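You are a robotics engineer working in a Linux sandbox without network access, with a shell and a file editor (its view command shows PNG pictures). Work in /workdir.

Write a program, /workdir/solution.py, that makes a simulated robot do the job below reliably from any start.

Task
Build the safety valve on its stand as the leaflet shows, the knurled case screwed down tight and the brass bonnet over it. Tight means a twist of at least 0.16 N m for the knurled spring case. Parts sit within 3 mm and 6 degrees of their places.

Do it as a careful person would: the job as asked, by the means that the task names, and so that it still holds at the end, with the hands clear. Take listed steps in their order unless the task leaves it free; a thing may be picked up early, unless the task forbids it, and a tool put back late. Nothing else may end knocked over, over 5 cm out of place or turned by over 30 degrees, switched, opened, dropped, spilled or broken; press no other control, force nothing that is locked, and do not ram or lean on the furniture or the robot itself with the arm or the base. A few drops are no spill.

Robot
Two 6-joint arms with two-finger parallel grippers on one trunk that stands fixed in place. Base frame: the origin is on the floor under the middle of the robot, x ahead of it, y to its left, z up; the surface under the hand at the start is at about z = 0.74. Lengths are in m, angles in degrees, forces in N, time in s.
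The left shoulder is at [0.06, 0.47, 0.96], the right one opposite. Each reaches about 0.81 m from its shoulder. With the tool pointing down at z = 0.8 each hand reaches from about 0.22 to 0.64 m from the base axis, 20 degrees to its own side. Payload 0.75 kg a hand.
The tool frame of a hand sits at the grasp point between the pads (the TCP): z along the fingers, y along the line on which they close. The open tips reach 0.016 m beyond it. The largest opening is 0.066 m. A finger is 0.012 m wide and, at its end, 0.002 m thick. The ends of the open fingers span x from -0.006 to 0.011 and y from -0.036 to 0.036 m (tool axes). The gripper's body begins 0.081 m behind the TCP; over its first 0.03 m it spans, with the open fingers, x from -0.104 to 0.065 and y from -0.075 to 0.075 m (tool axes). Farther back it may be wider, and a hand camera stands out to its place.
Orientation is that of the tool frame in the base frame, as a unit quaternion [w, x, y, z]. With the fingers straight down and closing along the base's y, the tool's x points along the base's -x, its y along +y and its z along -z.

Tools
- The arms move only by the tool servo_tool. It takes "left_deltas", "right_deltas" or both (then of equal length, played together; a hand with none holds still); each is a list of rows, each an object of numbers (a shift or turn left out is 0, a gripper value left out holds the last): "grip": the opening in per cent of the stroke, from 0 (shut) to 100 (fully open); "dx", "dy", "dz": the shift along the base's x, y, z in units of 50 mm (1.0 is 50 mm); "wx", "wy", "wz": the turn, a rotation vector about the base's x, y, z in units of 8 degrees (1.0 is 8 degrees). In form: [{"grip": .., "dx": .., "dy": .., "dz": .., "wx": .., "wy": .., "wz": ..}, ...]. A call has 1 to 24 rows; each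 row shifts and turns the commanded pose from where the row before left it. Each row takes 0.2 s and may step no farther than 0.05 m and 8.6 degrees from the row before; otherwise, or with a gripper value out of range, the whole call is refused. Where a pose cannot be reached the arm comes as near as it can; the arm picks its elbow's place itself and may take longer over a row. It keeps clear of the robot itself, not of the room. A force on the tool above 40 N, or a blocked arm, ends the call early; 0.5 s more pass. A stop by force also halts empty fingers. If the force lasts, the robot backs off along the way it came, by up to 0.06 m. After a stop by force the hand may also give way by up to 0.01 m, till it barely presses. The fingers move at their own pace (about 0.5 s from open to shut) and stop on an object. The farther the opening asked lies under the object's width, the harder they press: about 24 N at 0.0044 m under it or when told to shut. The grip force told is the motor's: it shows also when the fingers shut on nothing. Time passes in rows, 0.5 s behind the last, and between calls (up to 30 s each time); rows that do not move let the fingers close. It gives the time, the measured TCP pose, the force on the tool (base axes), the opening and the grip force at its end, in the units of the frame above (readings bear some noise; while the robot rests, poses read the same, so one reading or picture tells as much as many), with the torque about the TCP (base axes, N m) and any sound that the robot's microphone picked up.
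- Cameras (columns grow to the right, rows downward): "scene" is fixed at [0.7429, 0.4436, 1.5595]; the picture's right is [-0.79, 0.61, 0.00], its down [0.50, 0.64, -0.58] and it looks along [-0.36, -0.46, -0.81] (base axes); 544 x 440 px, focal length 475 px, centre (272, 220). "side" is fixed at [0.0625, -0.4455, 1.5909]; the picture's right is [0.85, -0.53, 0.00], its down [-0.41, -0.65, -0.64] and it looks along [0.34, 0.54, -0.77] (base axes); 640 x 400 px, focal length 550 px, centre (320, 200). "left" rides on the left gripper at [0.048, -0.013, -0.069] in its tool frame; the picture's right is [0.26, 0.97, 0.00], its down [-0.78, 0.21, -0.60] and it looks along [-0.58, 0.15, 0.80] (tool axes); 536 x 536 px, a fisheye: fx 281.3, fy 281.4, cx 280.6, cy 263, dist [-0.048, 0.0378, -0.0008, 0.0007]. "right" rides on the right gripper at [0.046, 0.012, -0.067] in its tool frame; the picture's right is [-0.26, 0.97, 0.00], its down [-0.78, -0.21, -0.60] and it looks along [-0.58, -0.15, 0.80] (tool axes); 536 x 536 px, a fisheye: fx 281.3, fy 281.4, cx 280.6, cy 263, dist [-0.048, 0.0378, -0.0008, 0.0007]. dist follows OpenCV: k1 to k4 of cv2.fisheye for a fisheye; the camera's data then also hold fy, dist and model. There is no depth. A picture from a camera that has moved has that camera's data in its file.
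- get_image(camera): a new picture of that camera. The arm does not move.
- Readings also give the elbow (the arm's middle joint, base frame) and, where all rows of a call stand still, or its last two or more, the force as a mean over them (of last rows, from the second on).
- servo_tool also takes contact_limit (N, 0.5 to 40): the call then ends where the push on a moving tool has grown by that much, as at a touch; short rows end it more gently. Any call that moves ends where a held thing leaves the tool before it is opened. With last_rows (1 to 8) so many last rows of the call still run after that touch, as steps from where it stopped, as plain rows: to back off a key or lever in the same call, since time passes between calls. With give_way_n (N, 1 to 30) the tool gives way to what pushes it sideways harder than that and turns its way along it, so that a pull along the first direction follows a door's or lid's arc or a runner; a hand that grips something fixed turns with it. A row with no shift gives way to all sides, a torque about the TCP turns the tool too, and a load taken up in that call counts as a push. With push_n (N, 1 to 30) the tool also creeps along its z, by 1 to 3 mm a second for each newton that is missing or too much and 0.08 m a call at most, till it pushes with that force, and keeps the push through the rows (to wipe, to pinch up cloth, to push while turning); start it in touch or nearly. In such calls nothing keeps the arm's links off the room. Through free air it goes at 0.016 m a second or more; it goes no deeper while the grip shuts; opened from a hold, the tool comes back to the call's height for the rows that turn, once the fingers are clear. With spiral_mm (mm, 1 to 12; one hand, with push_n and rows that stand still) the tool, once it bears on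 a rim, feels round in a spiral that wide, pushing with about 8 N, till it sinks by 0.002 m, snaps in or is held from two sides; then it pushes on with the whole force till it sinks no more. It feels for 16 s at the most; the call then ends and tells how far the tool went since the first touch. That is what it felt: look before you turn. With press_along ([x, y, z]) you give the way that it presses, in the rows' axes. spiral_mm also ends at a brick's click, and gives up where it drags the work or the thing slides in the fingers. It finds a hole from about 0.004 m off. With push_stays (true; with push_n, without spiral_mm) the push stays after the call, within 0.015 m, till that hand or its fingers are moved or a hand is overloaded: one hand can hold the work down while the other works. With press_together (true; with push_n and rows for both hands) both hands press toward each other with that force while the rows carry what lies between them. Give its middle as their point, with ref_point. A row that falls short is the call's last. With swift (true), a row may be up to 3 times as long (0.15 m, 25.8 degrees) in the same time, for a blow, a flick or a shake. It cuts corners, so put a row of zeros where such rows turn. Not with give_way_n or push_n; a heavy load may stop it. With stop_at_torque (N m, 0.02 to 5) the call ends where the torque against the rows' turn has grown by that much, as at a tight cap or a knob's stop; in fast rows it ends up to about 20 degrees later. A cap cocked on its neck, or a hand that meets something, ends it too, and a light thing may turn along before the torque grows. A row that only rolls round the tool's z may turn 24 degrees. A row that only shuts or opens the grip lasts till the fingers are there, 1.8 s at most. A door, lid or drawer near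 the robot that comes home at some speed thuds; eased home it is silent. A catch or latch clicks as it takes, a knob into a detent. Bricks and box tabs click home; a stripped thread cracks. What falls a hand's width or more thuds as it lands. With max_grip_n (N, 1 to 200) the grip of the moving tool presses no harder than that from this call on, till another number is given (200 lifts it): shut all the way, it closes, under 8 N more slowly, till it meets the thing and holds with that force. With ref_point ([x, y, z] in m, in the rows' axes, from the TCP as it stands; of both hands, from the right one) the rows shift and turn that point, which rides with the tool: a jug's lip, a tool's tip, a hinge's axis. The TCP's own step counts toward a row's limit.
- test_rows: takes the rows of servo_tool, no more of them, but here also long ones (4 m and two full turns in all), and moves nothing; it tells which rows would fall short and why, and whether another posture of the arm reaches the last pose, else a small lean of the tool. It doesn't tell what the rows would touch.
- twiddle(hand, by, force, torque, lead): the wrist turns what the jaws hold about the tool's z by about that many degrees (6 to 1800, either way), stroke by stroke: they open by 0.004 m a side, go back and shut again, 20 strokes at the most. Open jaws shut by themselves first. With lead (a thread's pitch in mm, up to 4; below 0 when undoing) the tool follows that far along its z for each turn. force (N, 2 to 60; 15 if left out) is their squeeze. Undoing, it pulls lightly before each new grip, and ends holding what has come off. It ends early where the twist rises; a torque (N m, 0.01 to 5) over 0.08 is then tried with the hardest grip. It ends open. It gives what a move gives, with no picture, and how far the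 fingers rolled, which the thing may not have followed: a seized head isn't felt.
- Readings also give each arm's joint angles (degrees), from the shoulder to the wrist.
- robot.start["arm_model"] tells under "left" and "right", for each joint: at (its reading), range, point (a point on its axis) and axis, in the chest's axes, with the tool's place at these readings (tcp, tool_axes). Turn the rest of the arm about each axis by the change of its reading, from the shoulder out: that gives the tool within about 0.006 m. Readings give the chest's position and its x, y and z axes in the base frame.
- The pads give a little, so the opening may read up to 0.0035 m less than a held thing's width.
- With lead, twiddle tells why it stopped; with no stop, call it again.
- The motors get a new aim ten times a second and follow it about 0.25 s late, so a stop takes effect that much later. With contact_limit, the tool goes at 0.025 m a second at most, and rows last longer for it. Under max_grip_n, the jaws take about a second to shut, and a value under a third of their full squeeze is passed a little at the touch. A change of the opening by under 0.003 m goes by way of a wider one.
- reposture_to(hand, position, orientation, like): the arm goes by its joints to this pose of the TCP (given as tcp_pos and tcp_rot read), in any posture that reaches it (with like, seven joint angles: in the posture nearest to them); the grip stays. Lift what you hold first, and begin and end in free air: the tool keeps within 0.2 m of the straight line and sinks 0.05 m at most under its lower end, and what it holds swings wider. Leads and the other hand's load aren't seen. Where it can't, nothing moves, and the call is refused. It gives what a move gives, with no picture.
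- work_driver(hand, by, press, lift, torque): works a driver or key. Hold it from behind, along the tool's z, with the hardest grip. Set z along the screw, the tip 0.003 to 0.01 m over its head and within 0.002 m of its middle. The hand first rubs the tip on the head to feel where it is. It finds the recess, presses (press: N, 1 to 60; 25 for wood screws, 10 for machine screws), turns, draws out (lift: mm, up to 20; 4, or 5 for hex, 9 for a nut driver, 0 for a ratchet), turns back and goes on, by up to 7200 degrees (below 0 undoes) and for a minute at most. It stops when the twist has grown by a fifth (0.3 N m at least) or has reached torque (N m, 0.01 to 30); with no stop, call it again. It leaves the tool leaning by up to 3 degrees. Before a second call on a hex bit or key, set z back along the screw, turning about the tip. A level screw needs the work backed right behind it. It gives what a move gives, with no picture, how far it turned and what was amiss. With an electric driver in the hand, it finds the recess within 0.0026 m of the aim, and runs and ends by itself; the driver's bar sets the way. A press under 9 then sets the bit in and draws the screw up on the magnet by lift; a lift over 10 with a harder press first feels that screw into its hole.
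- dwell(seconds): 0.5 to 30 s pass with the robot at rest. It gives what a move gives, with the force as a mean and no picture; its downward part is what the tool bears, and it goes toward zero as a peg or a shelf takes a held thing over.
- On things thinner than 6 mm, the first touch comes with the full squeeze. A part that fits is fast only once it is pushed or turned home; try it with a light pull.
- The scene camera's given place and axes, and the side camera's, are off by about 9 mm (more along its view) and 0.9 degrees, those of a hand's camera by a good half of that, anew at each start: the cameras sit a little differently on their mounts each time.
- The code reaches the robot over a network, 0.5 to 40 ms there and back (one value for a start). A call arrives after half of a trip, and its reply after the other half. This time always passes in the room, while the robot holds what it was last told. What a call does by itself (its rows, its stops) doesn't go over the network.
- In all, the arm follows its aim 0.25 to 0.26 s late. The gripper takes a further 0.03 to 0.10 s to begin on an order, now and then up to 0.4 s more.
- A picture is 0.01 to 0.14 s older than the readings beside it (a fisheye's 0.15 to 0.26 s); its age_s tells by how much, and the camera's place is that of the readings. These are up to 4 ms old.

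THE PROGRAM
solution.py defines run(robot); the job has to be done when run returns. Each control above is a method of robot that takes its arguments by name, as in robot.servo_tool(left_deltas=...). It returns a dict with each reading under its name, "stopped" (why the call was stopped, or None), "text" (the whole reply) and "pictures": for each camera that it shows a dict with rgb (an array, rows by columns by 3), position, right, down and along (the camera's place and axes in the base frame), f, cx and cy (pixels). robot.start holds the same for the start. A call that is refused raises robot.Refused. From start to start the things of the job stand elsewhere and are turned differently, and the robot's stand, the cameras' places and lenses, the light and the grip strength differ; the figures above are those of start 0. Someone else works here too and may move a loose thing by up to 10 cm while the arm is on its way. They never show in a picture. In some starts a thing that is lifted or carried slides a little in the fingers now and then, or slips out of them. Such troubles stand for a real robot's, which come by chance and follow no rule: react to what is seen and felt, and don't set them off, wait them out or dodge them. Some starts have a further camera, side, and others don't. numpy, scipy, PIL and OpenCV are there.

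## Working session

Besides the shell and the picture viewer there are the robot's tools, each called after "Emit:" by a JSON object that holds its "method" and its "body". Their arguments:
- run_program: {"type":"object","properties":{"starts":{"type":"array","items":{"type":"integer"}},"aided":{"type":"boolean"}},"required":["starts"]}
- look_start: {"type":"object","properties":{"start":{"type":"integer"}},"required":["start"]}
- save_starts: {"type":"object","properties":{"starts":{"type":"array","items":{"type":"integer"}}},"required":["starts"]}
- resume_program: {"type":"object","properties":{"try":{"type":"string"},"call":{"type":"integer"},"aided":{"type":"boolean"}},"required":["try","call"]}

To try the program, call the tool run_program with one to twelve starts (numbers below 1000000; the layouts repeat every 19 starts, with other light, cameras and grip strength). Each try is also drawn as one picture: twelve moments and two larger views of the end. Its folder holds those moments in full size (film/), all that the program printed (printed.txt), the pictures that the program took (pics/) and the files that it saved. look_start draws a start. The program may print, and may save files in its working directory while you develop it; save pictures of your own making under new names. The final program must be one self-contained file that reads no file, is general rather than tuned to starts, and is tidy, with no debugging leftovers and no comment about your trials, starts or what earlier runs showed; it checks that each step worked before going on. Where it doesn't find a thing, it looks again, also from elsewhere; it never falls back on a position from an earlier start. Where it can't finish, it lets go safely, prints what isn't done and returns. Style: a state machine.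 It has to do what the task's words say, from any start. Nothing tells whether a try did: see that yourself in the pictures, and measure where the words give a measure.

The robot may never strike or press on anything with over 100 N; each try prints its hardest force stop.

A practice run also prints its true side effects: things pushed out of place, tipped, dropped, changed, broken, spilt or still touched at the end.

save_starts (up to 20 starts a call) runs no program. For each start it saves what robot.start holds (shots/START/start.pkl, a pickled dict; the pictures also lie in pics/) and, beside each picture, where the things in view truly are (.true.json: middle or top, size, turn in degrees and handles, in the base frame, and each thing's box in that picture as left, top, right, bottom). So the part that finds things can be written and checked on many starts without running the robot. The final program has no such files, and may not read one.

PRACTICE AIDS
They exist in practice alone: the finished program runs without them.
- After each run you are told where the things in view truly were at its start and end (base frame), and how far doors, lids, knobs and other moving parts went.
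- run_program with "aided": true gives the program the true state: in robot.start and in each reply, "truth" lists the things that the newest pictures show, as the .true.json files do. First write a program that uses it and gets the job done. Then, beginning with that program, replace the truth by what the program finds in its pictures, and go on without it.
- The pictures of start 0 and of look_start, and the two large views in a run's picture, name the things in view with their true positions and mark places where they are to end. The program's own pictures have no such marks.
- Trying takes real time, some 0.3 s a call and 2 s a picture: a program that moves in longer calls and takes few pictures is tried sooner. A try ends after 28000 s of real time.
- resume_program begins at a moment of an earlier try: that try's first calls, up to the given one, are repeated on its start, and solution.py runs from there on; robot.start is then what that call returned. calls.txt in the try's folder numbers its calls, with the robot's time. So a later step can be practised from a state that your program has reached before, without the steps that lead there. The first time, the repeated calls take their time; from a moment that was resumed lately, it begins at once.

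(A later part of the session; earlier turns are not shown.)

```bash
cd /workdir; cat dev/p1_geom.py dev/p2_shapes.py dev/p3_view.py
```

```text
"""Builds the safety valve on its stand: spindle, spring, collar, spring case, bonnet.

The hand cameras are the measuring instruments. Each is calibrated on its own fingers, each arm on
the stand, and every part is located by fitting its outline to the edges in the pictures.
"""
from functools import cache, cached_property

import cv2
import numpy as np
from scipy.spatial import ConvexHull
from scipy.spatial.transform import Rotation

MM = 1e-3
DEG = np.pi / 180
TABLE_Z = 0.74
UP = np.array([0.0, 0.0, 1.0])


# ---------------------------------------------------------------- geometry

def unit(v):
    return v / np.maximum(np.linalg.norm(v, axis=-1, keepdims=True), 1e-12)


def rot(vector):
    return cv2.Rodrigues(np.array(vector, float))[0]


def rot_vector(R):
    return Rotation.from_matrix(R).as_rotvec()


def rot_x(a):
    return rot([a, 0, 0])


def rot_y(a):
    return rot([0, a, 0])


def rot_z(a):
    return rot([0, 0, a])


def rot_between(a, b):
    """The least rotation that takes the unit vector a to b."""
    axis = np.cross(a, b)
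    if np.linalg.norm(axis) < 1e-9:
        axis = np.cross(a, np.roll(a, 1) * [1, -1, 2])
    return rot(unit(axis) * angle_between(a, b))


def angle_between(a, b):
    return np.arctan2(np.linalg.norm(np.cross(a, b)), np.dot(a, b))


def wrap(a):
    return (a + np.pi) % (2 * np.pi) - np.pi


def skew(v):
    return np.array([[0, -v[2], v[1]], [v[2], 0, -v[0]], [-v[1], v[0], 0]])


class Pose:
    """A rigid placement. Small changes of it are six numbers, shift and turn, in its own axes."""

    def __init__(self, p=(0, 0, 0), R=np.eye(3)):
        self.p, self.R = np.array(p, float), np.array(R, float)

    def __matmul__(self, other):
        return Pose(self.p + self.R @ other.p, self.R @ other.R)

    def __call__(self, points):
        return np.asarray(points) @ self.R.T + self.p

    @property
    def inv(self):
        return Pose(-self.p @ self.R, self.R.T)

    @property
    def axis(self):
        return self.R[:, 2]

    def shifted(self, shift):
        return Pose(self.p + shift, self.R)

    def changed(self, change):
        return self @ Pose(change[:3], rot(change[3:]))

    def change_to(self, other):
        step = self.inv @ other
        return np.r_[step.p, rot_vector(step.R)]

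    def adjoint(self):
        """Takes a small change in this frame's axes to the same change in its parent's."""
        return np.block([[self.R, skew(self.p) @ self.R], [np.zeros((3, 3)), self.R]])


def axis_pose(centre, axis):
    """A pose with the given z axis and a level y axis."""
    return Pose(centre, rot_z(np.arctan2(axis[1], axis[0])) @ rot_y(angle_between(axis, UP)))


def grid(*ranges):
    return np.stack(np.meshgrid(*ranges, indexing='ij'), -1).reshape(-1, len(ranges))


def stiffness(shift, turn):
    """The information matrix of a pose known to these standard deviations."""
    return np.diag(1 / np.r_[np.broadcast_to(shift, 3), np.broadcast_to(turn, 3)] ** 2)


# ---------------------------------------------------------------- shapes

ANY_EDGE = (0.0, 0.0, 0.0)
TO_BRIGHT = (0.58, 0.58, 0.58)
TO_DARK = (-0.58, -0.58, -0.58)
TO_GREEN = (-0.41, 0.82, -0.41)
FROM_BROWN = (-0.71, 0.0, 0.71)


def edge_rows(points, tangents, cue):
    """Edge samples: place, direction, and the change of colour expected toward their right."""
    return np.hstack([points, np.broadcast_to(tangents, points.shape), np.broadcast_to(cue, points.shape)])


def circle(radius, height, cue=ANY_EDGE, centre=(0, 0), count=48):
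    a = (np.arange(count) + 0.5) * 2 * np.pi / count
    points = np.c_[centre[0] + radius * np.cos(a), centre[1] + radius * np.sin(a), np.full(count, height)]
    return edge_rows(points * MM, np.c_[-np.sin(a), np.cos(a), 0 * a], cue)


def line(start, end, cue=ANY_EDGE, spacing=3.0):
    start, end = np.array(start, float), np.array(end, float)
    count = max(2, round(np.linalg.norm(end - start) / spacing))
    share = (np.arange(count)[:, None] + 1) / (count + 1)
    return edge_rows((start + (end - start) * share) * MM, unit(end - start), cue)


def rectangle(x0, x1, y0, y1):
    corners = [(x0, y0), (x1, y0), (x1, y1), (x0, y1)]
    return list(zip(corners, corners[1:] + corners[:1]))


def slab_span(start, step, low, high):
    step = np.where(np.abs(step) < 1e-12, 1e-12, step)
    a, b = (low - start) / step, (high - start) / step
    return np.minimum(a, b), np.maximum(a, b)


class Solid:
    """Cylinders (radius, from, to) on the z axis and boxes (x0, x1, y0, y1, z0, z1), in mm."""
    FRINGE = 0.0

    def __init__(self, cylinders=(), boxes=()):
        self.cylinders = np.reshape(cylinders, (-1, 3)) * MM
        self.boxes = np.reshape(boxes, (-1, 3, 2)) * MM

    def hides(self, points, eye, grow=0.0):
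        """Whether the solid lies between each point and the eye."""
        step = eye - points
        hidden = np.zeros(points.shape[:-1], bool)
        a = np.maximum((step[..., :2] ** 2).sum(-1), 1e-12)
        nearest = -(points[..., :2] * step[..., :2]).sum(-1) / a
        miss = (points[..., :2] ** 2).sum(-1) - a * nearest ** 2
        for radius, low, high in self.cylinders:
            half = np.sqrt(np.maximum((radius + grow) ** 2 - miss, 0) / a)
            enter, leave = slab_span(points[..., 2], step[..., 2], low - grow, high + grow)
            hidden |= np.maximum(np.maximum(enter, nearest - half), 0) < np.minimum(np.minimum(leave, nearest + half), 1)
        for box in self.boxes:
            enter, leave = slab_span(points, step, box[:, 0] - grow, box[:, 1] + grow)
            hidden |= np.maximum(enter.max(-1), 0) < np.minimum(leave.min(-1), 1)
        return hidden

    def distance(self, points):
        gaps = [np.hypot(np.maximum(np.hypot(points[..., 0], points[..., 1]) - radius, 0),
                         np.maximum(np.maximum(low - points[..., 2], points[..., 2] - high), 0))
                for radius, low, high in self.cylinders]
        gaps += [np.linalg.norm(np.maximum(np.maximum(box[:, 0] - points, points - box[:, 1]), 0), axis=-1)
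                 for box in self.boxes]
        return np.min(gaps, 0)

    def box_edges(self, eye, cue):
        """The outline of the boxes against the table."""
        rows = []
        for (x0, x1), (y0, y1), (z0, z1) in self.boxes / MM:
            for a, b in rectangle(x0, x1, y0, y1):
                outward = unit(np.array([b[1] - a[1], a[0] - b[0]]))
                z = z0 if outward @ (eye[:2] / MM - a) > 0 else z1
                rows.append(line((*a, z), (*b, z), cue, 4.0))
        return np.vstack(rows)


class Bench(Solid):
    """The stand with the valve's base, and the rack fixed beside it. The origin is on the table under the valve."""
    MARKS = np.vstack([line((*a, 10.1), (*b, 10.1), TO_DARK) for a, b in rectangle(-45.5, -34.3, -37.1, 37.1)]
                      + [circle(3.9, 9.8, TO_DARK, (i * 37, j * 49), 12) for i in (-1, 1) for j in (-1, 1)]
                      + [circle(30.1, 23.3, FROM_BROWN), circle(14.8, 36, count=24), circle(7.5, 34, TO_BRIGHT, count=20)]
                      + [circle(3.9, 13.8, TO_DARK, centre, 12) for centre in ((60, 138), (-100, 182))]
                      + [circle(7.7, 14, TO_BRIGHT, (35, 160), 16)])

    def __init__(self):
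        super().__init__([(25, 10, 18), (30.1, 20.3, 23.3), (14.8, 23.3, 34)],
                         [(-47.8, 47.8, -59.8, 59.8, 0, 10), (-110.2, 70.2, 128, 192, 0, 14)])

    def outline(self, eye):
        rows = np.vstack([self.box_edges(eye, TO_GREEN), self.MARKS])
        return rows[~self.hides(rows[:, :3], eye, -0.5 * MM)]

    def floor(self, points):
        """The height of the table, plate or rack under each point."""
        inside = ((points[..., None, :2] > self.boxes[:, :2, 0]) & (points[..., None, :2] < self.boxes[:, :2, 1])).all(-1)
        return (inside * self.boxes[:, 2, 1]).max(-1)


class Leaflet:
    """The leaning card. The origin is the middle of its lower edge, x points under it."""
    HALF_WIDTH, SLOPE = 0.21, unit(np.array([0.193, 0, 0.265]))

    def distance(self, points):
        return np.max([points @ np.cross(self.SLOPE, [0, 1, 0]), np.abs(points[..., 1]) - self.HALF_WIDTH - 0.02,
                       points[..., 2] - 0.27], 0) - 0.005


LEAFLET = Leaflet()
BENCH = Bench()


class Lathe(Solid):
    """A turned part: its outer profile (radius, height) from foot to top and the radii of the holes in its ends, in mm.

    The origin is in the middle of the axis.
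    """

    def __init__(self, name, profile, holes, colour, handed=True, lying_tilt=90):
        self.name, self.colour, self.handed, self.lying_tilt = name, colour, handed, lying_tilt
        profile = np.array(profile, float)
        half = profile[-1, 1] / 2
        self.profile = (profile - [0, half]) * MM
        self.height, self.radius = 2 * half * MM, self.profile[:, 0].max()
        self.turn_step = 10 if half > 20 else 20
        self.holes = [(end, radius * MM, circle(radius, end * half, TO_BRIGHT, count=int(12 + radius)))
                      for end, radius in zip((-1, 1), holes) if radius]
        steps = np.diff(self.profile, axis=0)
        self.normals = np.vstack([(0, -1), unit(steps[:, ::-1] * [1, -1]), (0, 1)])
        slices = []
        for (r0, z0), (r1, z1) in zip(profile, profile[1:]):
            cuts = np.linspace(0, 1, 2 + int(abs(r1 - r0) / 1.5))
            slices += [(min(r0 + (r1 - r0) * a, r0 + (r1 - r0) * b), z0 - half + (z1 - z0) * a, z0 - half + (z1 - z0) * b)
                       for a, b in zip(cuts, cuts[1:]) if z1 > z0]
        super().__init__(slices)
        corners = [i for i in range(len(profile)) if self.normals[i, 0] * self.normals[i + 1, 1] > self.normals[i, 1] * self.normals[i + 1, 0]]
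        counts = [int(10 + 2 * profile[i, 0]) for i in corners]
        self.rims = np.vstack([circle(*self.profile[i] / MM, count=n) for i, n in zip(corners, counts)])
        self.rim_corner = np.repeat(corners, counts)
        counts = np.round(steps[:, 1] / (1.7 * MM)).astype(int)
        self.flank_face = np.repeat(np.arange(len(steps)), counts)
        self.flanks = self.profile[self.flank_face] + steps[self.flank_face] * np.concatenate([(np.arange(n) + 0.5) / n for n in counts if n])[:, None]

    def silhouette(self, eye):
        """Points and directions of the outline, with the background to their right."""
        points, tangents = self.rims[:, :3], self.rims[:, 3:6]
        radial = np.cross(tangents, UP)
        below, above = (radial * self.normals[self.rim_corner + k, :1] + UP * self.normals[self.rim_corner + k, 1:] for k in (0, 1))
        on_rim = (below * (eye - points)).sum(1) * (above * (eye - points)).sum(1) < 0
        pieces = [np.hstack([points, tangents, below + above])[on_rim]]
        normal = self.normals[self.flank_face + 1]
        cosine = (self.flanks[:, 0] - normal[:, 1] / normal[:, 0] * (eye[2] - self.flanks[:, 1])) / max(np.hypot(*eye[:2]), 1e-9)
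        grazed = np.abs(cosine) < 1
        flanks, normal = self.flanks[grazed], normal[grazed]
        for side in (-1, 1):
            turn = np.arctan2(eye[1], eye[0]) + side * np.arccos(cosine[grazed])
            radial = np.c_[np.cos(turn), np.sin(turn), 0 * turn]
            pieces.append(np.hstack([radial * flanks[:, :1] + UP * flanks[:, 1:], UP * normal[:, :1] - radial * normal[:, 1:],
                                     radial * normal[:, :1] + UP * normal[:, 1:]]))
        points, tangents, outward = np.split(np.vstack(pieces), 3, axis=1)
        tangents = tangents * np.sign((np.cross(tangents, eye - points) * outward).sum(1, keepdims=True))
        free = ~self.hides(points + 0.3 * MM * unit(outward) - 2 * (eye - points), eye)
        return points[free], tangents[free]

    @cached_property
    def stencils(self):
        """For an eye toward +x at every 10 degrees of elevation: outline points and their outward normals."""
        stencils = []
        for elevation in np.clip(np.arange(-90, 91, 10), -88, 88) * DEG:
            eye = 0.22 * np.array([np.cos(elevation), 0, np.sin(elevation)])
            points, tangents = self.silhouette(eye)
            flat = np.cross(points, unit(eye))
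            chosen = [0]
            while len(chosen) < 28:
                chosen.append(np.linalg.norm(flat[:, None] - flat[chosen], axis=-1).min(1).argmax())
            stencils.append((points[chosen], unit(np.cross(tangents, eye - points))[chosen]))
        return np.array(stencils)

    def rest_height(self, tilt):
        """The height of the middle over the surface that the part touches at this tilt."""
        return (self.profile[:, 0] * np.sin(tilt) - self.profile[:, 1] * np.cos(tilt)).max()

    def outline(self, eye):
        rows = [edge_rows(*self.silhouette(eye), ANY_EDGE)]
        rows += [ring * np.r_[1, 1, 1, end, end, end, 1, 1, 1] for end, _, ring in self.holes
                 if end * unit(eye - ring[0, 2] * UP)[2] > 0.3]
        return np.vstack(rows)


SPINDLE = Lathe('spindle', [(5.9, 0), (6.9, 1.5), (6.9, 11.8), (11.8, 11.8), (11.8, 16.6), (4.5, 16.6), (4.5, 66.3), (2.3, 72)],
                (0, 0), (-0.06, -0.08, 0.09, 0.09), lying_tilt=98)
SPRING = Lathe('spring', [(6.7, 0), (8.1, 1.4), (8.1, 28.6), (6.7, 30)], (0, 0), (-0.28, 0.1, 0.13, 0.14), handed=False)
COLLAR = Lathe('collar', [(10.6, 0), (11.3, 0.7), (11.3, 8.5), (10.6, 9.2)], (5.5, 5.5), (0.32, -0.35, 0.15, 0.2), handed=False)
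CASE = Lathe('spring case', [(19.1, 0), (19.1, 35.5), (19.9, 37), (19.9, 58), (18.3, 61)], (15.5, 5.45), (0.08, -0.38, 0.17, 0.14))
BONNET = Lathe('bonnet', [(29, 0), (29, 1), (24.1, 9.1), (23.9, 67.3), (28, 75.6), (28, 76.6)], (0, 0), (0.0, -0.54, 0.17, 0.19))
PARTS = (SPINDLE, SPRING, COLLAR, CASE, BONNET)


class Fingers:
    """The two fingers at a given opening, in the tool frame."""
    TIP, PAD = UP * 0.016, UP * 0.01
    FRINGE = 0.8 * MM
    EDGES = np.vstack([line((14.65, 17.85, -20), (7.7, 2.8, 14.6), TO_BRIGHT, 1.6),
                       line((6.7, 0, 16), (-1.7, 0, 16), TO_BRIGHT, 1.2),
                       line((-2.6, 0.05, 15.5), (-22.7, 5.7, -40), TO_BRIGHT, 2.4)])
    PIECES = [ConvexHull(np.array(corners) * MM).equations for corners in (
        [(x, y, 16) for x in (-2.4, 7.4) for y in (0, 2.2)]
        + [(-28.5, 7, -56), (-28.5, 30, -56), (22, 33.5, -56), (27, 6, -56)],
        [(x, y, z) for x in (0, 30) for y in (4, 36) for z in (-35, -70)])]

    def __init__(self, width):
        self.half = width / 2

    def outline(self, eye):
        rows = self.EDGES + np.r_[0, self.half, np.zeros(7)]
        return np.vstack([rows, rows * [1, -1, 1, -1, 1, -1, 1, 1, 1]])

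    def hides(self, points, eye, grow=0.0):
        hidden = np.zeros(points.shape[:-1], bool)
        for side in (1, -1):
            start, end = (np.asarray(p) * [1, side, 1] - [0, self.half, 0] for p in (points, eye))
            for planes in self.PIECES:
                out, rate = start @ planes[:, :3].T + planes[:, 3] - grow, (end - start) @ planes[:, :3].T
                cross = -out / np.where(np.abs(rate) < 1e-12, 1e-12, rate)
                hidden |= np.where(rate < 0, cross, 0).max(-1) < np.where(rate >= 0, cross, 1).min(-1)
        return hidden


# ---------------------------------------------------------------- pictures

TABLE_COLOUR = np.array([0.33, 0.46, 0.37], np.float32)
GREEN, SLATE, WOOD = (-0.31, -0.2, 0.055, 0.05), (-0.03, -0.03, 0.055, 0.05), (0.11, -0.33, 0.045, 0.08)
GREY, BRONZE = (-0.03, -0.04, 0.09, 0.09), (0.12, -0.36, 0.12, 0.14)


class View:
    """A hand camera's picture, white-balanced on the table, and where it was taken from."""

    def __init__(self, picture, opening):
        image = picture['rgb'].astype(np.float32) / 255
        coarse = cv2.blur(image, (5, 5))[::4, ::4].reshape(-1, 3)
        green = (coarse[:, 1] > 1.12 * coarse[:, 0]) & (coarse[:, 1] > 1.03 * coarse[:, 2]) & (coarse[:, 1] > 0.15)
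        self.image = image * (TABLE_COLOUR / np.median(coarse[green], 0) if green.sum() > 200 else 1)
        self.focal = np.array([picture['f'], picture['fy']])
        self.centre = np.array([picture['cx'], picture['cy']])
        self.lens = np.r_[1, picture['dist']][::-1]
        axes = np.array([picture['right'], picture['down'], picture['along']]).T
        self.camera = Pose(picture['position'], Rotation.from_matrix(axes).as_matrix())
        self.fingers = Fingers(opening)

    @cached_property
    def logs(self):
        return np.log(cv2.GaussianBlur(self.image, (0, 0), 0.8) + 0.03)

    def likeness(self, colour):
        """How like a colour each pixel is, rather than like a background that differs from it, from 0 to 1.

        A colour is given by the logarithms of red and of blue over green, and their spreads.
        """
        def nearness(c):
            return np.exp(-((red - c[0]) / c[2]) ** 2 / 2 - ((blue - c[1]) / c[3]) ** 2 / 2)

        red, blue = self.logs[..., 0] - self.logs[..., 1], self.logs[..., 2] - self.logs[..., 1]
        rivals = sum(2 * nearness(c) for c in (GREEN, SLATE, WOOD) if np.hypot(c[0] - colour[0], c[1] - colour[1]) > 0.15)
        glare = 0.6 * self.whiteness() if colour[0] > -0.2 else 0
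        return np.maximum(nearness(colour) / (nearness(colour) + rivals + 0.1), glare)

    def whiteness(self):
        return np.clip((self.image.mean(-1) - 0.62) / 0.15, 0, 1)

    def pixels(self, points):
        """Where points given in the camera's frame fall in the picture."""
        off_axis = np.maximum(np.hypot(points[..., 0], points[..., 1]), 1e-9)
        angle = np.arctan2(off_axis, points[..., 2])
        return points[..., :2] * (angle * np.polyval(self.lens, angle ** 2) / off_axis)[..., None] * self.focal + self.centre

    def rays(self, pixels):
        flat = (pixels - self.centre) / self.focal
        angle = bent = np.maximum(np.linalg.norm(flat, axis=-1), 1e-9)
        for _ in range(6):
            angle = bent / np.polyval(self.lens, angle ** 2)
        return np.concatenate([flat * (np.sin(angle) / bent)[..., None], np.cos(angle)[..., None]], -1)

    def shows(self, pixels, margin=6):
        size = np.array(self.image.shape[1::-1])
        return ((pixels > margin) & (pixels < size - 1 - margin)).all(-1) \
            & (np.linalg.norm(pixels - self.centre, axis=-1) < 1.07 * self.focal[0] - margin)

    def sample(self, pixels, image=None):
        pixels = pixels.astype(np.float32)
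        return cv2.remap(self.image if image is None else image, pixels[..., 0], pixels[..., 1], cv2.INTER_LINEAR)

    def trace(self, rows, place):
        """Pixels and right-hand normals of edge samples of a body placed in the camera's frame."""
        pixels = self.pixels(place(rows[:, :3]))
        along = unit(self.pixels(place(rows[:, :3] + 1e-4 * rows[:, 3:6])) - pixels)
        return pixels, np.c_[-along[:, 1], along[:, 0]]

    def edges(self, pixels, normals, cues, reach):
        """The offset along each normal to the likeliest edge within reach, and its contrast."""
        steps = np.arange(-reach - 1.5, reach + 1.6, 0.5)
        spots = pixels[:, None] + steps[:, None] * normals[:, None]
        beside = normals[:, None, ::-1] * [1, -1]
        profile = sum(self.sample(spots + k * beside) for k in (-1, 0, 1)) / 3
        slope = (profile[:, 4:] + profile[:, 3:-1] - profile[:, 1:-3] - profile[:, :-4]) / 2
        light = profile[:, 3:-3].mean(-1) + 0.1
        signed = np.maximum(np.einsum('nsc,nc->ns', slope, cues), 0)
        size = np.where(cues.any(1)[:, None], signed, np.linalg.norm(slope, axis=-1))
        before, here, after = size[:, :-2], size[:, 1:-1], size[:, 2:]
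        peak = (here >= before) & (here > after)
        offset = steps[3:-3] + peak * 0.25 * (before - after) / np.minimum(before - 2 * here + after, -1e-9)
        contrast = peak * here / light
        best = np.argmax(np.sqrt(contrast) * np.exp(-(offset / reach) ** 2), 1)
        return offset[np.arange(len(best)), best], contrast[np.arange(len(best)), best]


class Sight:
    """A view with its camera's pose in some frame, and the solids (each with its pose there) that may be in the way."""

    def __init__(self, view, camera, blockers=()):
        self.view, self.camera, self.to_camera = view, camera, camera.inv
        self.blockers = [(solid, place.inv @ camera) for solid, place in blockers]

    def sees(self, points):
        """Which points, given in the camera's frame, are in the picture and not hidden."""
        seen = self.view.shows(self.view.pixels(points))
        for solid, camera in self.blockers:
            if seen.any():
                seen[seen] = ~solid.hides(camera(points[seen]), camera.p, solid.FRINGE)
        return seen

    def canvas(self, shade):
        """A map over the picture, made ready for probe: further layers tell where the sight is clear, and the light."""
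        return np.dstack([shade * self.clear, self.clear, self.view.logs.mean(-1)]).astype(np.float32)

    @cached_property
    def clear(self):
        """Where the sight is clear down to just above the plate and the rack."""
        height, width = self.view.image.shape[:2]
        pixels = np.stack(np.meshgrid(np.arange(1.5, width, 4), np.arange(1.5, height, 4)), -1)
        rays = self.view.rays(pixels.reshape(-1, 2))
        depth = max(self.camera.p[2] - TABLE_Z - 0.016, 0.05) / np.maximum(-rays @ self.camera.R[2], 0.05)
        clear = self.sees(rays * np.maximum(depth, 0.11)[:, None]).reshape(pixels.shape[:2])
        return cv2.resize(clear.astype(np.float32), (width, height))

    def probe(self, canvas, points):
        """The layers' values at rows of points in the sight's frame."""
        pixels = self.view.pixels(self.to_camera(points))
        values = np.concatenate([self.view.sample(pixels[i:i + 30000], canvas) for i in range(0, len(pixels), 30000)])
        return np.moveaxis(values, -1, 0)

    def measure(self, body, place, reach):
        """Rows of: the distance to the edge found (pixels), its trust, and the outline's slopes by the body's pose."""
        place = self.to_camera @ place
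        rows = body.outline(place.inv.p)
        rows = rows[self.sees(place(rows[:, :3]))]
        if not len(rows):
            return np.zeros((0, 8))
        pixels, normals = self.view.trace(rows, place)
        offset, contrast = self.view.edges(pixels, normals, rows[:, 6:], reach)
        moved = [self.view.pixels(place(rows[:, :3] + 1e-5 * e)) - pixels for e in np.eye(3)]
        by_shift = np.einsum('knd,nd->nk', np.array(moved), normals) / 1e-5
        return np.c_[offset, np.clip((contrast - 0.02) / 0.06, 0, 1), by_shift, np.cross(rows[:, :3], by_shift)]


class Fit:
    """A body's outline aligned with the edges in one or more sights.

    place is the body's pose in the sights' frame, info what the pictures tell about it, count the
    number of edge samples in sight and support the share of them that lie on an edge.
    """
    EDGE_NOISE = 0.8

    def __init__(self, body, sights, expected, prior, reaches=(8, 6, 4, 3, 2, 2), start=None):
        self.place, self.info, self.count, self.support = start or expected, np.zeros((6, 6)), 0, 0.0
        for reach in reaches:
            rows = np.vstack([sight.measure(body, self.place, reach) for sight in sights])
            offset, trust, slopes = rows[:, 0], rows[:, 1], rows[:, 2:]
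            self.count = len(rows)
            if self.count < 12:
                self.support = 0.0
                return
            pull, change = expected.change_to(self.place), np.zeros(6)
            for scale in np.geomspace(reach, max(0.6, reach / 4), 4):
                weight = trust / (1 + ((offset - slopes @ change) / scale) ** 2) ** 2 / self.EDGE_NOISE ** 2
                self.info = slopes.T * weight @ slopes
                change = np.linalg.solve(self.info + prior, slopes.T @ (weight * offset) - prior @ pull)
            self.place = self.place.changed(change)
            self.support = float(np.mean(trust * np.exp(-(offset - slopes @ change) ** 2 / 2)))


def find_mount(views, nominal):
    """The camera's true pose in the tool frame, from where the fingers stand in its pictures."""
    shifts = grid(*[np.arange(-12, 12.1, 1.5)] * 2, np.arange(-30, 31, 2.5)) * MM
    score = 0
    for view in views:
        rows = view.fingers.outline(None)[::2]
        normals = view.trace(rows, nominal.inv)[1]
        pixels = view.pixels(nominal.inv(rows[:, :3]) - shifts[:, None])
        light = np.clip((view.image[..., 1] - 0.12) / 0.15, 0, 1)
        score = score + (view.sample(pixels + 4 * normals, light) - view.sample(pixels - 4 * normals, light)).mean(1)
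    place = nominal.changed(np.r_[shifts[score.argmax()], 0, 0, 0]).inv
    to_camera = place.adjoint()
    prior = to_camera.T @ stiffness(0.01, 0.15 * DEG) @ to_camera
    fits = [Fit(view.fingers, [Sight(view, Pose())], place, prior) for view in views]
    fits = [fit for fit in fits if fit.support > 0.5]
    if not fits:
        return None
    pull = sum((fit.info + prior) @ place.change_to(fit.place) for fit in fits)
    return place.changed(np.linalg.solve(sum(fit.info for fit in fits) + prior, pull)).inv
```

```bash
cd /workdir; cat dev/p4_kin.py dev/p5_find.py dev/p6_arm.py
```

```text
# ---------------------------------------------------------------- kinematics and calibration

class Linkage:
    """An arm's six moving joints: base turn, shoulder, elbow, forearm roll, wrist pitch, wrist roll."""
    UPPER, FOREARM, HAND = np.array([0.05955, 0, 0.3]), 0.3, 0.1997
    LOW = np.array([-170, -100, 30, -160, 14, -168]) * DEG
    HIGH = np.array([170, 67, 165, 160, 120, 168]) * DEG

    def __init__(self, side):
        self.side = side
        self.shoulder = np.array([0.06, 0.47 if side == 'left' else -0.47, 0.96])
        self.signs = np.array([-1, 1, 1, -1, 1, -1]) if side == 'left' else np.ones(6)

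    def forward(self, q):
        upper = rot_z(q[0]) @ rot_y(q[1])
        fore = upper @ rot_y(q[2])
        R = fore @ rot_z(q[3]) @ rot_y(q[4]) @ rot_z(q[5])
        return Pose(self.shoulder + upper @ self.UPPER + fore[:, 2] * self.FOREARM + R[:, 2] * self.HAND, R)

    def slopes(self, q):
        tool = self.forward(q)
        return np.array([tool.change_to(self.forward(q + 1e-5 * e)) for e in np.eye(6)]).T / 1e-5

    def inverse(self, tool):
        wrist = tool.p - tool.axis * self.HAND - self.shoulder
        upper, crook = np.linalg.norm(self.UPPER), np.arctan2(self.UPPER[0], self.UPPER[2])
        bend = np.arccos(np.clip((wrist @ wrist - upper ** 2 - self.FOREARM ** 2) / (2 * upper * self.FOREARM), -1, 1))
        turn = np.arctan2(wrist[1], wrist[0])
        lift = angle_between(wrist, UP) - np.arctan2(self.FOREARM * np.sin(bend), upper + self.FOREARM * np.cos(bend))
        M = (rot_z(turn) @ rot_y(lift + bend)).T @ tool.R
        return np.array([turn, lift - crook, bend + crook, np.arctan2(M[1, 2], M[0, 2]),
                         np.arccos(np.clip(M[2, 2], -1, 1)), np.arctan2(M[2, 1], -M[2, 0])])

    def margin(self, q):
        return min((q - self.LOW).min(), (self.HIGH - q).min())

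    def joints(self, reply):
        """The joint readings, sharpened with the finer reading of the tool's pose."""
        q = np.array(reply[self.side + '_joint angles'])[[0, 1, 3, 4, 5, 6]] * DEG * self.signs
        tool = Pose(reply[self.side + '_tcp_pos'], Rotation.from_quat(np.roll(reply[self.side + '_tcp_rot'], -1)).as_matrix())
        J, weight = self.slopes(q), stiffness(0.1 * MM, 1e-3)
        return q + np.linalg.solve(J.T @ weight @ J + np.eye(6) / 6e-4 ** 2, J.T @ weight @ self.forward(q).change_to(tool))


class Calibration:
    """The stand's place and the arms' errors, fitted to all the sightings of the stand.

    The unknowns are the stand's x, y and turn, and for each arm six joint offsets and a small
    change of the tool frame.
    """
    SPREAD = np.r_[1, 1, 1, np.tile(np.r_[np.array([1, 0.6, 0.8, 1.5, 1.5, 1.8]) * DEG, [0.7 * MM] * 3, [0.2 * DEG] * 3], 2)]
    VIEW_NOISE = np.linalg.inv(stiffness(0.35 * MM, 0.1 * DEG))

    def __init__(self):
        self.values, self.sightings, self.covariance = np.zeros(27), [], np.diag(self.SPREAD ** 2)

    @property
    def stand(self):
        return Pose([*self.values[:2], TABLE_Z], rot_z(self.values[2]))

    @staticmethod
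    def columns(linkage):
        return slice(3, 15) if linkage.side == 'left' else slice(15, 27)

    def knows(self, linkage):
        return any(sighting[0] is linkage for sighting in self.sightings)

    def tool(self, linkage, q):
        errors = self.values[self.columns(linkage)]
        return linkage.forward(q + errors[:6]).changed(errors[6:])

    def joints(self, linkage, tool):
        errors = self.values[self.columns(linkage)]
        return linkage.inverse(tool @ Pose().changed(errors[6:]).inv) - errors[:6]

    def expectation(self, linkage, q, mount):
        """The stand's pose in the camera's frame, its slopes by the unknowns, and the noise of one view."""
        seen = self.tool(linkage, q).inv @ self.stand
        back = seen.inv.adjoint()
        slopes = np.zeros((6, 27))
        slopes[:3, :2], slopes[5, 2] = self.stand.R[:2].T, 1
        slopes[:, self.columns(linkage)] = -back @ np.hstack([linkage.slopes(q), np.eye(6)])
        return mount.inv @ seen, slopes, back @ self.VIEW_NOISE @ back.T

    def add(self, linkage, q, mount, fit):
        self.sightings.append((linkage, q, mount, fit.place, np.linalg.inv(fit.info + stiffness(0.1, 1.0))))
        for _ in range(3):
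            info, pull = np.diag(1 / self.SPREAD ** 2), -self.values / self.SPREAD ** 2
            for linkage, q, mount, place, blur in self.sightings:
                expected, slopes, noise = self.expectation(linkage, q, mount)
                miss, weight = expected.change_to(place), np.linalg.inv(noise + blur)
                if len(self.sightings) > 4:
                    weight /= 1 + miss @ weight @ miss / 30
                info, pull = info + slopes.T @ weight @ slopes, pull + slopes.T @ weight @ miss
            self.covariance = np.linalg.inv(info)
            self.values = self.values + self.covariance @ pull


# ---------------------------------------------------------------- searching

def spread_on_table(points, placements):
    """Points of a body, for each placement (x, y, turn) of it on the table."""
    x, y, turn = placements.T[..., None]
    cos, sin = np.cos(turn), np.sin(turn)
    return np.stack([x + cos * points[:, 0] - sin * points[:, 1], y + sin * points[:, 0] + cos * points[:, 1],
                     TABLE_Z + points[:, 2] + 0 * x], -1)


def search_stand(sight):
    """The stand's rough pose: a bronze flange on a grey plate, with the label and the rack to tell its turn."""
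    def border(x0, x1, y0, y1, z):
        return np.vstack([line((*a, z), (*b, z), spacing=20)[:, :3] for a, b in rectangle(x0, x1, y0, y1)])

    def agreement(patches, placements):
        probes = [sight.probe(canvas, spread_on_table(points, placements)) for canvas, points in patches]
        return sum((value + 0.3 * (1 - clear)).mean(1) for value, clear, _ in probes)

    bronze, grey, green = (sight.canvas(sight.view.likeness(colour)) for colour in (BRONZE, GREY, GREEN))
    round_patches = [(bronze, circle(25, 23, count=12)[:, :3]), (grey, circle(41, 10, count=12)[:, :3]),
                     (green, circle(86, 0, count=12)[:, :3])]
    places = grid(np.arange(0.2, 0.62, 0.004), np.arange(-0.4, 0.4, 0.004), [0])
    places = places[np.argsort(-agreement(round_patches, places))[:120]]
    places = (places[:, None] + grid([0], [0], np.arange(-180, 180, 2.5) * DEG)).reshape(-1, 3)
    x, y, turn = places[agreement(round_patches + [
        (grey, border(-44, 44, -56, 56, 10)), (green, border(-55, 55, -67, 67, 4)),
        (bronze, border(-105, 65, 133, 187, 14)), (green, border(-118, 78, 120, 200, 6)),
        (sight.canvas(sight.view.whiteness() / 2), line((-40, -35, 10), (-40, 35, 10), spacing=8)[:, :3])], places).argmax()]
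    return Pose([x, y, TABLE_Z], rot_z(turn))


def search_leaflet(sights):
    """The leaflet's pose from its white lower edge and sides, or None."""
    across = np.linspace(-0.195, 0.195, 12)[:, None] * [0, 1, 0]
    up = np.linspace(0.02, 0.2, 4)[:, None] * LEAFLET.SLOPE
    inside = np.vstack([across + 0.008 * LEAFLET.SLOPE, up + [0, 0.2, 0], up - [0, 0.2, 0]])
    outside = np.vstack([across - [0.008, 0, 0], up + [0, 0.225, 0], up - [0, 0.225, 0]])
    places = grid(np.arange(0.42, 0.8, 0.008), np.arange(-0.4, 0.41, 0.02), np.arange(-24, 25, 3) * DEG)
    inside, outside = spread_on_table(inside, places), spread_on_table(outside, places)
    score = 0
    for sight in sights:
        white = sight.probe(sight.canvas(sight.view.whiteness()), inside)[0]
        score = score + (white * sight.probe(sight.canvas(sight.view.likeness(GREEN)), outside)[0]).sum(1)
    x, y, turn = places[score.argmax()]
    return Pose([x, y, TABLE_Z], rot_z(turn)) if score.max() > 6 else None


def search_bare_table(sights):
    """Places before the robot where the table was seen to be bare all round."""
    spots = grid(np.arange(0.24, 0.5, 0.015), np.arange(-0.33, 0.33, 0.015), [TABLE_Z])
    points = spots[:, None] + np.vstack([circle(radius, 0, count=8)[:, :3] for radius in (18, 42)])
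    green = np.max([sight.probe(sight.canvas(sight.view.likeness(GREEN)), points)[0] for sight in sights], 0)
    return spots[(green > 0.5).all(1)]


class PartSearch:
    """Looks for one part in a set of sights, by its colour and its outline."""

    def __init__(self, part, sights):
        self.part, self.sights = part, sights
        self.canvases = [sight.canvas(sight.view.likeness(part.colour)) for sight in sights]

    def colour_at(self, points):
        probes = np.array([sight.probe(canvas, points[:, None]) for sight, canvas in zip(self.sights, self.canvases)])
        value, clear, _ = probes[..., 0].sum(0)
        return value / (clear + 0.3)

    def match(self, centres, axes, margin):
        """How well the part's colour fills, and ends at, its outline in each of these poses."""
        total = weights = 0
        for sight, canvas in zip(self.sights, self.canvases):
            toward = sight.camera.p - centres
            side = unit(np.cross(axes, toward))
            frames = np.stack([np.cross(side, axes), side, axes], 1)
            elevation = np.arcsin(np.clip((unit(toward) * axes).sum(1), -1, 1))
            points, normals = np.moveaxis(self.part.stencils[np.round(elevation / (10 * DEG)).astype(int) + 9] @ frames[:, None], 1, 0)
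            inner, clear_in, light_in = sight.probe(canvas, centres[:, None] + points - margin * normals)
            outer, clear_out, light_out = sight.probe(canvas, centres[:, None] + points + margin * normals)
            weight = clear_in * clear_out * np.minimum(0.25 / np.linalg.norm(toward, axis=1, keepdims=True), 1) ** 2
            step = np.maximum(1 - outer, 0.8 * np.tanh(np.abs(light_in - light_out) / 0.35))
            total, weights = total + (weight * inner * (0.2 + 0.8 * step)).sum(1), weights + weight.sum(1)
        return total / (weights + 4)

    def quality(self, fit):
        """From 0 to 1: how sure it is that the fitted outline is that of the part."""
        fill = self.match(fit.place.p[None], fit.place.axis[None], 2 * MM)[0]
        return fit.support * min(1, fill / 0.5) * min(1, fit.count / 30)

    def candidates(self, centres, axes, count):
        """The best few of these poses, each unlike the ones before."""
        score = np.concatenate([self.match(centres[i:i + 4000], axes[i:i + 4000], 2.8 * MM) for i in range(0, len(centres), 4000)])
        for _ in range(count):
            best = score.argmax()
            if score[best] < 0.15:
                return
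            yield axis_pose(centres[best], axes[best])
            score[(np.linalg.norm(centres - centres[best], axis=1) < 0.5 * self.part.radius + 0.004) & (axes @ axes[best] > 0.9)] = 0

    def best(self, fits):
        """The pose and the quality of the best of these fits."""
        return max(((fit.place, self.quality(fit)) for fit in fits), key=lambda pair: pair[1], default=(None, 0.0))

    def on_table(self, stand, spots, tilts):
        """The part's likeliest pose at rest over one of the spots, at one of the tilts, and its quality."""
        floors = BENCH.floor(stand.inv(spots))
        spots = np.vstack([spots, (spots + UP * floors[:, None])[floors > 0]])
        centres, axes = [], []
        for tilt in np.array(tilts) * DEG:
            middles = spots + UP * self.part.rest_height(tilt)
            likeness = self.colour_at(middles)
            if self.part is COLLAR:
                likeness = np.mean([self.colour_at(middles + ring[:3]) for ring in circle(8, 0, count=4)], 0)
            middles = middles[np.argsort(-likeness)[:min(2500, (likeness > 0.35).sum())]]
            turns = np.arange(0, 360 if tilt != np.pi / 2 or self.part.handed else 180, 360 if np.sin(tilt) < 0.1 else self.part.turn_step)
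            for turn in turns * DEG:
                centres.append(middles)
                axes.append(np.tile(rot_z(turn) @ rot_y(tilt) @ UP, (len(middles), 1)))
        centres, axes = np.vstack(centres), np.vstack(axes)
        free = ~self.sunk(stand, centres, axes, 4 * MM)
        if not free.any():
            return None, 0.0
        fits = [self.at_rest(stand, place) for place in self.candidates(centres[free], axes[free], 5)]
        if self.part is BONNET:
            fits += [self.at_rest(stand, axis_pose(fit.place.p, -fit.place.axis)) for fit in fits if abs(fit.place.axis[2]) < 0.7]
        return self.best(fit for fit in fits if not self.sunk(stand, fit.place.p[None], fit.place.axis[None], 2.5 * MM)[0])

    def sunk(self, stand, centres, axes, depth):
        """Whether the part, in each of these poses, would reach deeper than this into the stand or the rack."""
        along = np.linspace(-0.4, 0.4, 5) * self.part.height
        core = np.minimum(np.interp(along, *self.part.profile.T[::-1]), self.part.height / 2 - np.abs(along))
        points = stand.inv(centres[:, None] + along[:, None] * axes[:, None])
        return (BENCH.distance(points) < core - depth).any(1) | (np.hypot(*stand.inv(centres).T[:2]) < 0.02)

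    def at_rest(self, stand, place, reaches=(5, 4, 3, 2, 2)):
        """Fits the part near a pose. Standing or lying flat, it is held to the surface beneath."""
        tilt, floor = angle_between(place.axis, UP), TABLE_Z + BENCH.floor(stand.inv(place.p))
        flat = min((0, self.part.lying_tilt * DEG, np.pi), key=lambda t: abs(t - tilt))
        if abs(flat - tilt) > 6 * DEG or abs(place.p[2] - floor - self.part.rest_height(flat)) > 3 * MM:
            return Fit(self.part, self.sights, place, stiffness(3 * MM, 8 * DEG), reaches)
        turn = np.arctan2(place.axis[1], place.axis[0])
        rest = Pose([*place.p[:2], floor + self.part.rest_height(flat)], rot_z(turn) @ rot_y(flat))
        to_world = Pose(R=rest.R).adjoint()
        free = stiffness(np.array([5, 5, 0.25]) * MM, np.array([0.15, 0.15, 10]) * DEG)
        return Fit(self.part, self.sights, rest, to_world.T @ free @ to_world, reaches)

    def in_hand(self, tool, hold):
        """The part's likeliest pose in the tool frame, and its quality. It may have slid, or swung between the pads."""
        along, across, swing = grid(np.arange(-0.5, 0.55, 2 * MM / self.part.height) * self.part.height,
                                    np.arange(-6, 10, 3) * MM, np.arange(-60, 61, 6) * DEG).T
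        swing = swing + np.arctan2(hold.axis[0], hold.axis[2])
        axes = np.c_[np.sin(swing), 0 * swing, np.cos(swing)]
        centres = Fingers.PAD + along[:, None] * axes + across[:, None] * np.cross(axes, [0, 1, 0])
        fits = []
        for place in [tool @ hold, *self.candidates(tool(centres), axes @ tool.R.T, 3)]:
            to_tool = Pose(R=tool.R.T @ place.R).adjoint()
            free = stiffness(np.array([2, 0.4, 2]) * MM, np.array([0.7, 4, 0.7]) * DEG)
            fits.append(Fit(self.part, self.sights, place, to_tool.T @ free @ to_tool))
        place, quality = self.best(fits)
        return tool.inv @ place, quality

    def on_valve(self, seat):
        """The part's likeliest pose on the valve's axis, from its seat up, and the share of its outline that is there."""
        prior = stiffness(np.array([0.7, 0.7, 3]) * MM, 2.5 * DEG)
        rises = np.arange(0, TABLE_Z + 0.1 + self.part.height / 2 - seat.p[2], 3 * MM)
        fits = [Fit(self.part, self.sights, seat.shifted(rise * UP), prior, (4, 3, 2, 2)) for rise in rises]
        fit = max(fits, key=lambda fit: fit.support * min(1, fit.count / 30) - (fit.place.p - seat.p)[2])
        return fit.place, fit.support * min(1, fit.count / 30)


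# ---------------------------------------------------------------- moving an arm

class Mishap(Exception):
    """A step did not go as it should."""


class Arm:
    """Moves one hand to true poses. Joint friction is led against, and what is left is taken out by the readings."""
    STROKE = 0.066
    PLAY = np.array([0.33, 0.75, 0.35, 0.12, 0.15, 0.3]) * DEG
    SAG = np.array([0, 0, -0.6, 0, 0, 0]) * DEG

    def __init__(self, robot, side, calibration):
        self.robot, self.side, self.calibration, self.linkage = robot, side, calibration, Linkage(side)
        self.mount, self.trim, self.outward = None, Pose(), np.sign(self.linkage.shoulder[1])
        self.note(robot.start)
        self.forget_command()

    def note(self, reply):
        self.reply, self.q, self.opening = reply, self.linkage.joints(reply), reply[self.side + '_gripper_width']
        return reply

    def forget_command(self):
        """After a call that the robot has steered or cut short, its command lies about where the hand is."""
        self.aim = self.led = self.q
        self.command = self.linkage.forward(self.q)
        self.way, self.offset, self.nudge = np.zeros(6), np.zeros(6), np.zeros(3)

    @property
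    def tool(self):
        return self.trim @ self.calibration.tool(self.linkage, self.q)

    @property
    def twist(self):
        """The torque against a clockwise roll of the tool, the wrist's friction included."""
        return -float(self.linkage.forward(self.q).axis @ self.reply[self.side + '_moment'])

    def joints(self, tool):
        return self.calibration.joints(self.linkage, self.trim.inv @ tool)

    def rows_to(self, q):
        goal = self.linkage.forward(q)
        lever = goal.axis * Linkage.HAND
        goal = Pose(goal.p + self.offset[:3] + np.cross(self.nudge, lever), rot(self.offset[3:] + self.nudge) @ goal.R)
        led = q + wrap(self.linkage.inverse(goal) - q)
        self.way = np.clip(self.way + (led - self.led) / (0.1 * DEG), -1, 1)
        command = self.linkage.forward(led + self.way * self.PLAY + self.SAG)
        step = np.r_[(command.p - self.command.p) / 0.05, rot_vector(command.R @ self.command.R.T) / (8 * DEG)]
        self.aim, self.led, self.command = q, led, command
        count = int(max(np.linalg.norm(step[:3]), np.linalg.norm(step[3:])) / 0.95) + 1
        return [dict(zip(('dx', 'dy', 'dz', 'wx', 'wy', 'wz'), map(float, step / count)))] * count

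    def follow(self, path, **options):
        """Runs through a list of joint aims. Returns why the robot stopped early, or None."""
        self.way = self.way / 2
        rows = [row for q in path for row in self.rows_to(q)]
        for first in range(0, len(rows), 24):
            stopped = self.note(self.robot.servo_tool(**{self.side + '_deltas': rows[first:first + 24]}, **options))['stopped']
            if stopped:
                self.forget_command()
                return stopped
        return None

    def line(self, target, pace):
        """Joint aims on the straight way to a true pose, about pace apart."""
        start, end = self.linkage.forward(self.aim), self.linkage.forward(self.joints(target))
        turn = rot_vector(end.R @ start.R.T)
        count = int(max(np.linalg.norm(end.p - start.p), 0.2 * np.linalg.norm(turn)) / pace) + 1
        return [self.linkage.inverse(Pose(start.p + (end.p - start.p) * share, rot(turn * share) @ start.R))
                for share in np.arange(1, count + 1) / count]

    def sweep(self, start, end):
        """Joint aims from one posture to another, slow at both ends."""
        span = max(np.abs((end - start) / [4, 4, 5, 6, 6, 7]).max() / DEG, 1)
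        shares = np.arange(1, int(span) + 3) / (int(span) + 2)
        return [start + (end - start) * (0.6 * share + 0.2 * (1 - np.cos(np.pi * share))) for share in shares]

    def travel(self, path):
        """A move through free air, from which the arm's standing error is learnt."""
        self.nudge = np.zeros(3)
        stopped = self.follow(path)
        if stopped:
            raise Mishap(f'the {self.side} arm was stopped: {stopped}')
        goal, here = self.linkage.forward(self.aim), self.linkage.forward(self.q)
        miss = np.r_[goal.p - here.p, rot_vector(goal.R @ here.R.T)]
        if np.linalg.norm(miss[:3]) > 0.04:
            self.forget_command()
            raise Mishap(f'the {self.side} arm fell short of its aim')
        self.offset = self.offset + 0.7 * miss

    def correct(self, target, point):
        """Takes the miss of a point that rides with the tool into the next move. Small misses are left to the wrist."""
        miss, lever = target(point) - self.tool(point), self.tool(point) - self.tool(-Linkage.HAND * UP)
        if np.linalg.norm(miss[:2]) > 2.5 * MM:
            self.offset[:3] += 0.8 * miss
        else:
            turn = np.cross(UP, miss) / lever[2] * 0.9
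            self.nudge = self.nudge + turn
            self.offset[2] += 0.7 * (miss - np.cross(turn, lever))[2]
        return miss

    def lower(self, target, point, heights, steer=True):
        """Comes straight down toward the target by these stops above it. Returns how high above it the point stands."""
        for height in heights:
            stop = target.shifted(height * UP)
            if height > 0.01 and (self.tool(point) - stop(point))[2] < 3 * MM:
                continue
            stopped = self.follow(self.line(stop, 5 * MM), contact_limit=14)
            if stopped or (self.tool(point) - stop(point))[2] > 5 * MM:
                break
            if steer:
                self.correct(stop, point)
        return (self.tool(point) - target(point))[2]

    def centre(self, target, point, within=0.6 * MM):
        """Brings the point over its target. Returns whether it got near enough."""
        for _ in range(6):
            if np.linalg.norm((target(point) - self.tool(point))[:2]) < within:
                return True
            height = self.offset[2]
            if self.follow([self.joints(target)]):
                return False
            self.correct(target, point)
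            self.offset[2] = height
        return np.linalg.norm((target(point) - self.tool(point))[:2]) < 3 * within

    def grip(self, opening):
        share = float(np.clip(100 * opening / self.STROKE, 0, 100))
        self.note(self.robot.servo_tool(**{self.side + '_deltas': [{'grip': share}]}))

    def picture(self):
        self.note(self.robot.dwell(seconds=0.5))
        return View(self.robot.get_image(camera=self.side)['pictures'][self.side], self.opening)
```

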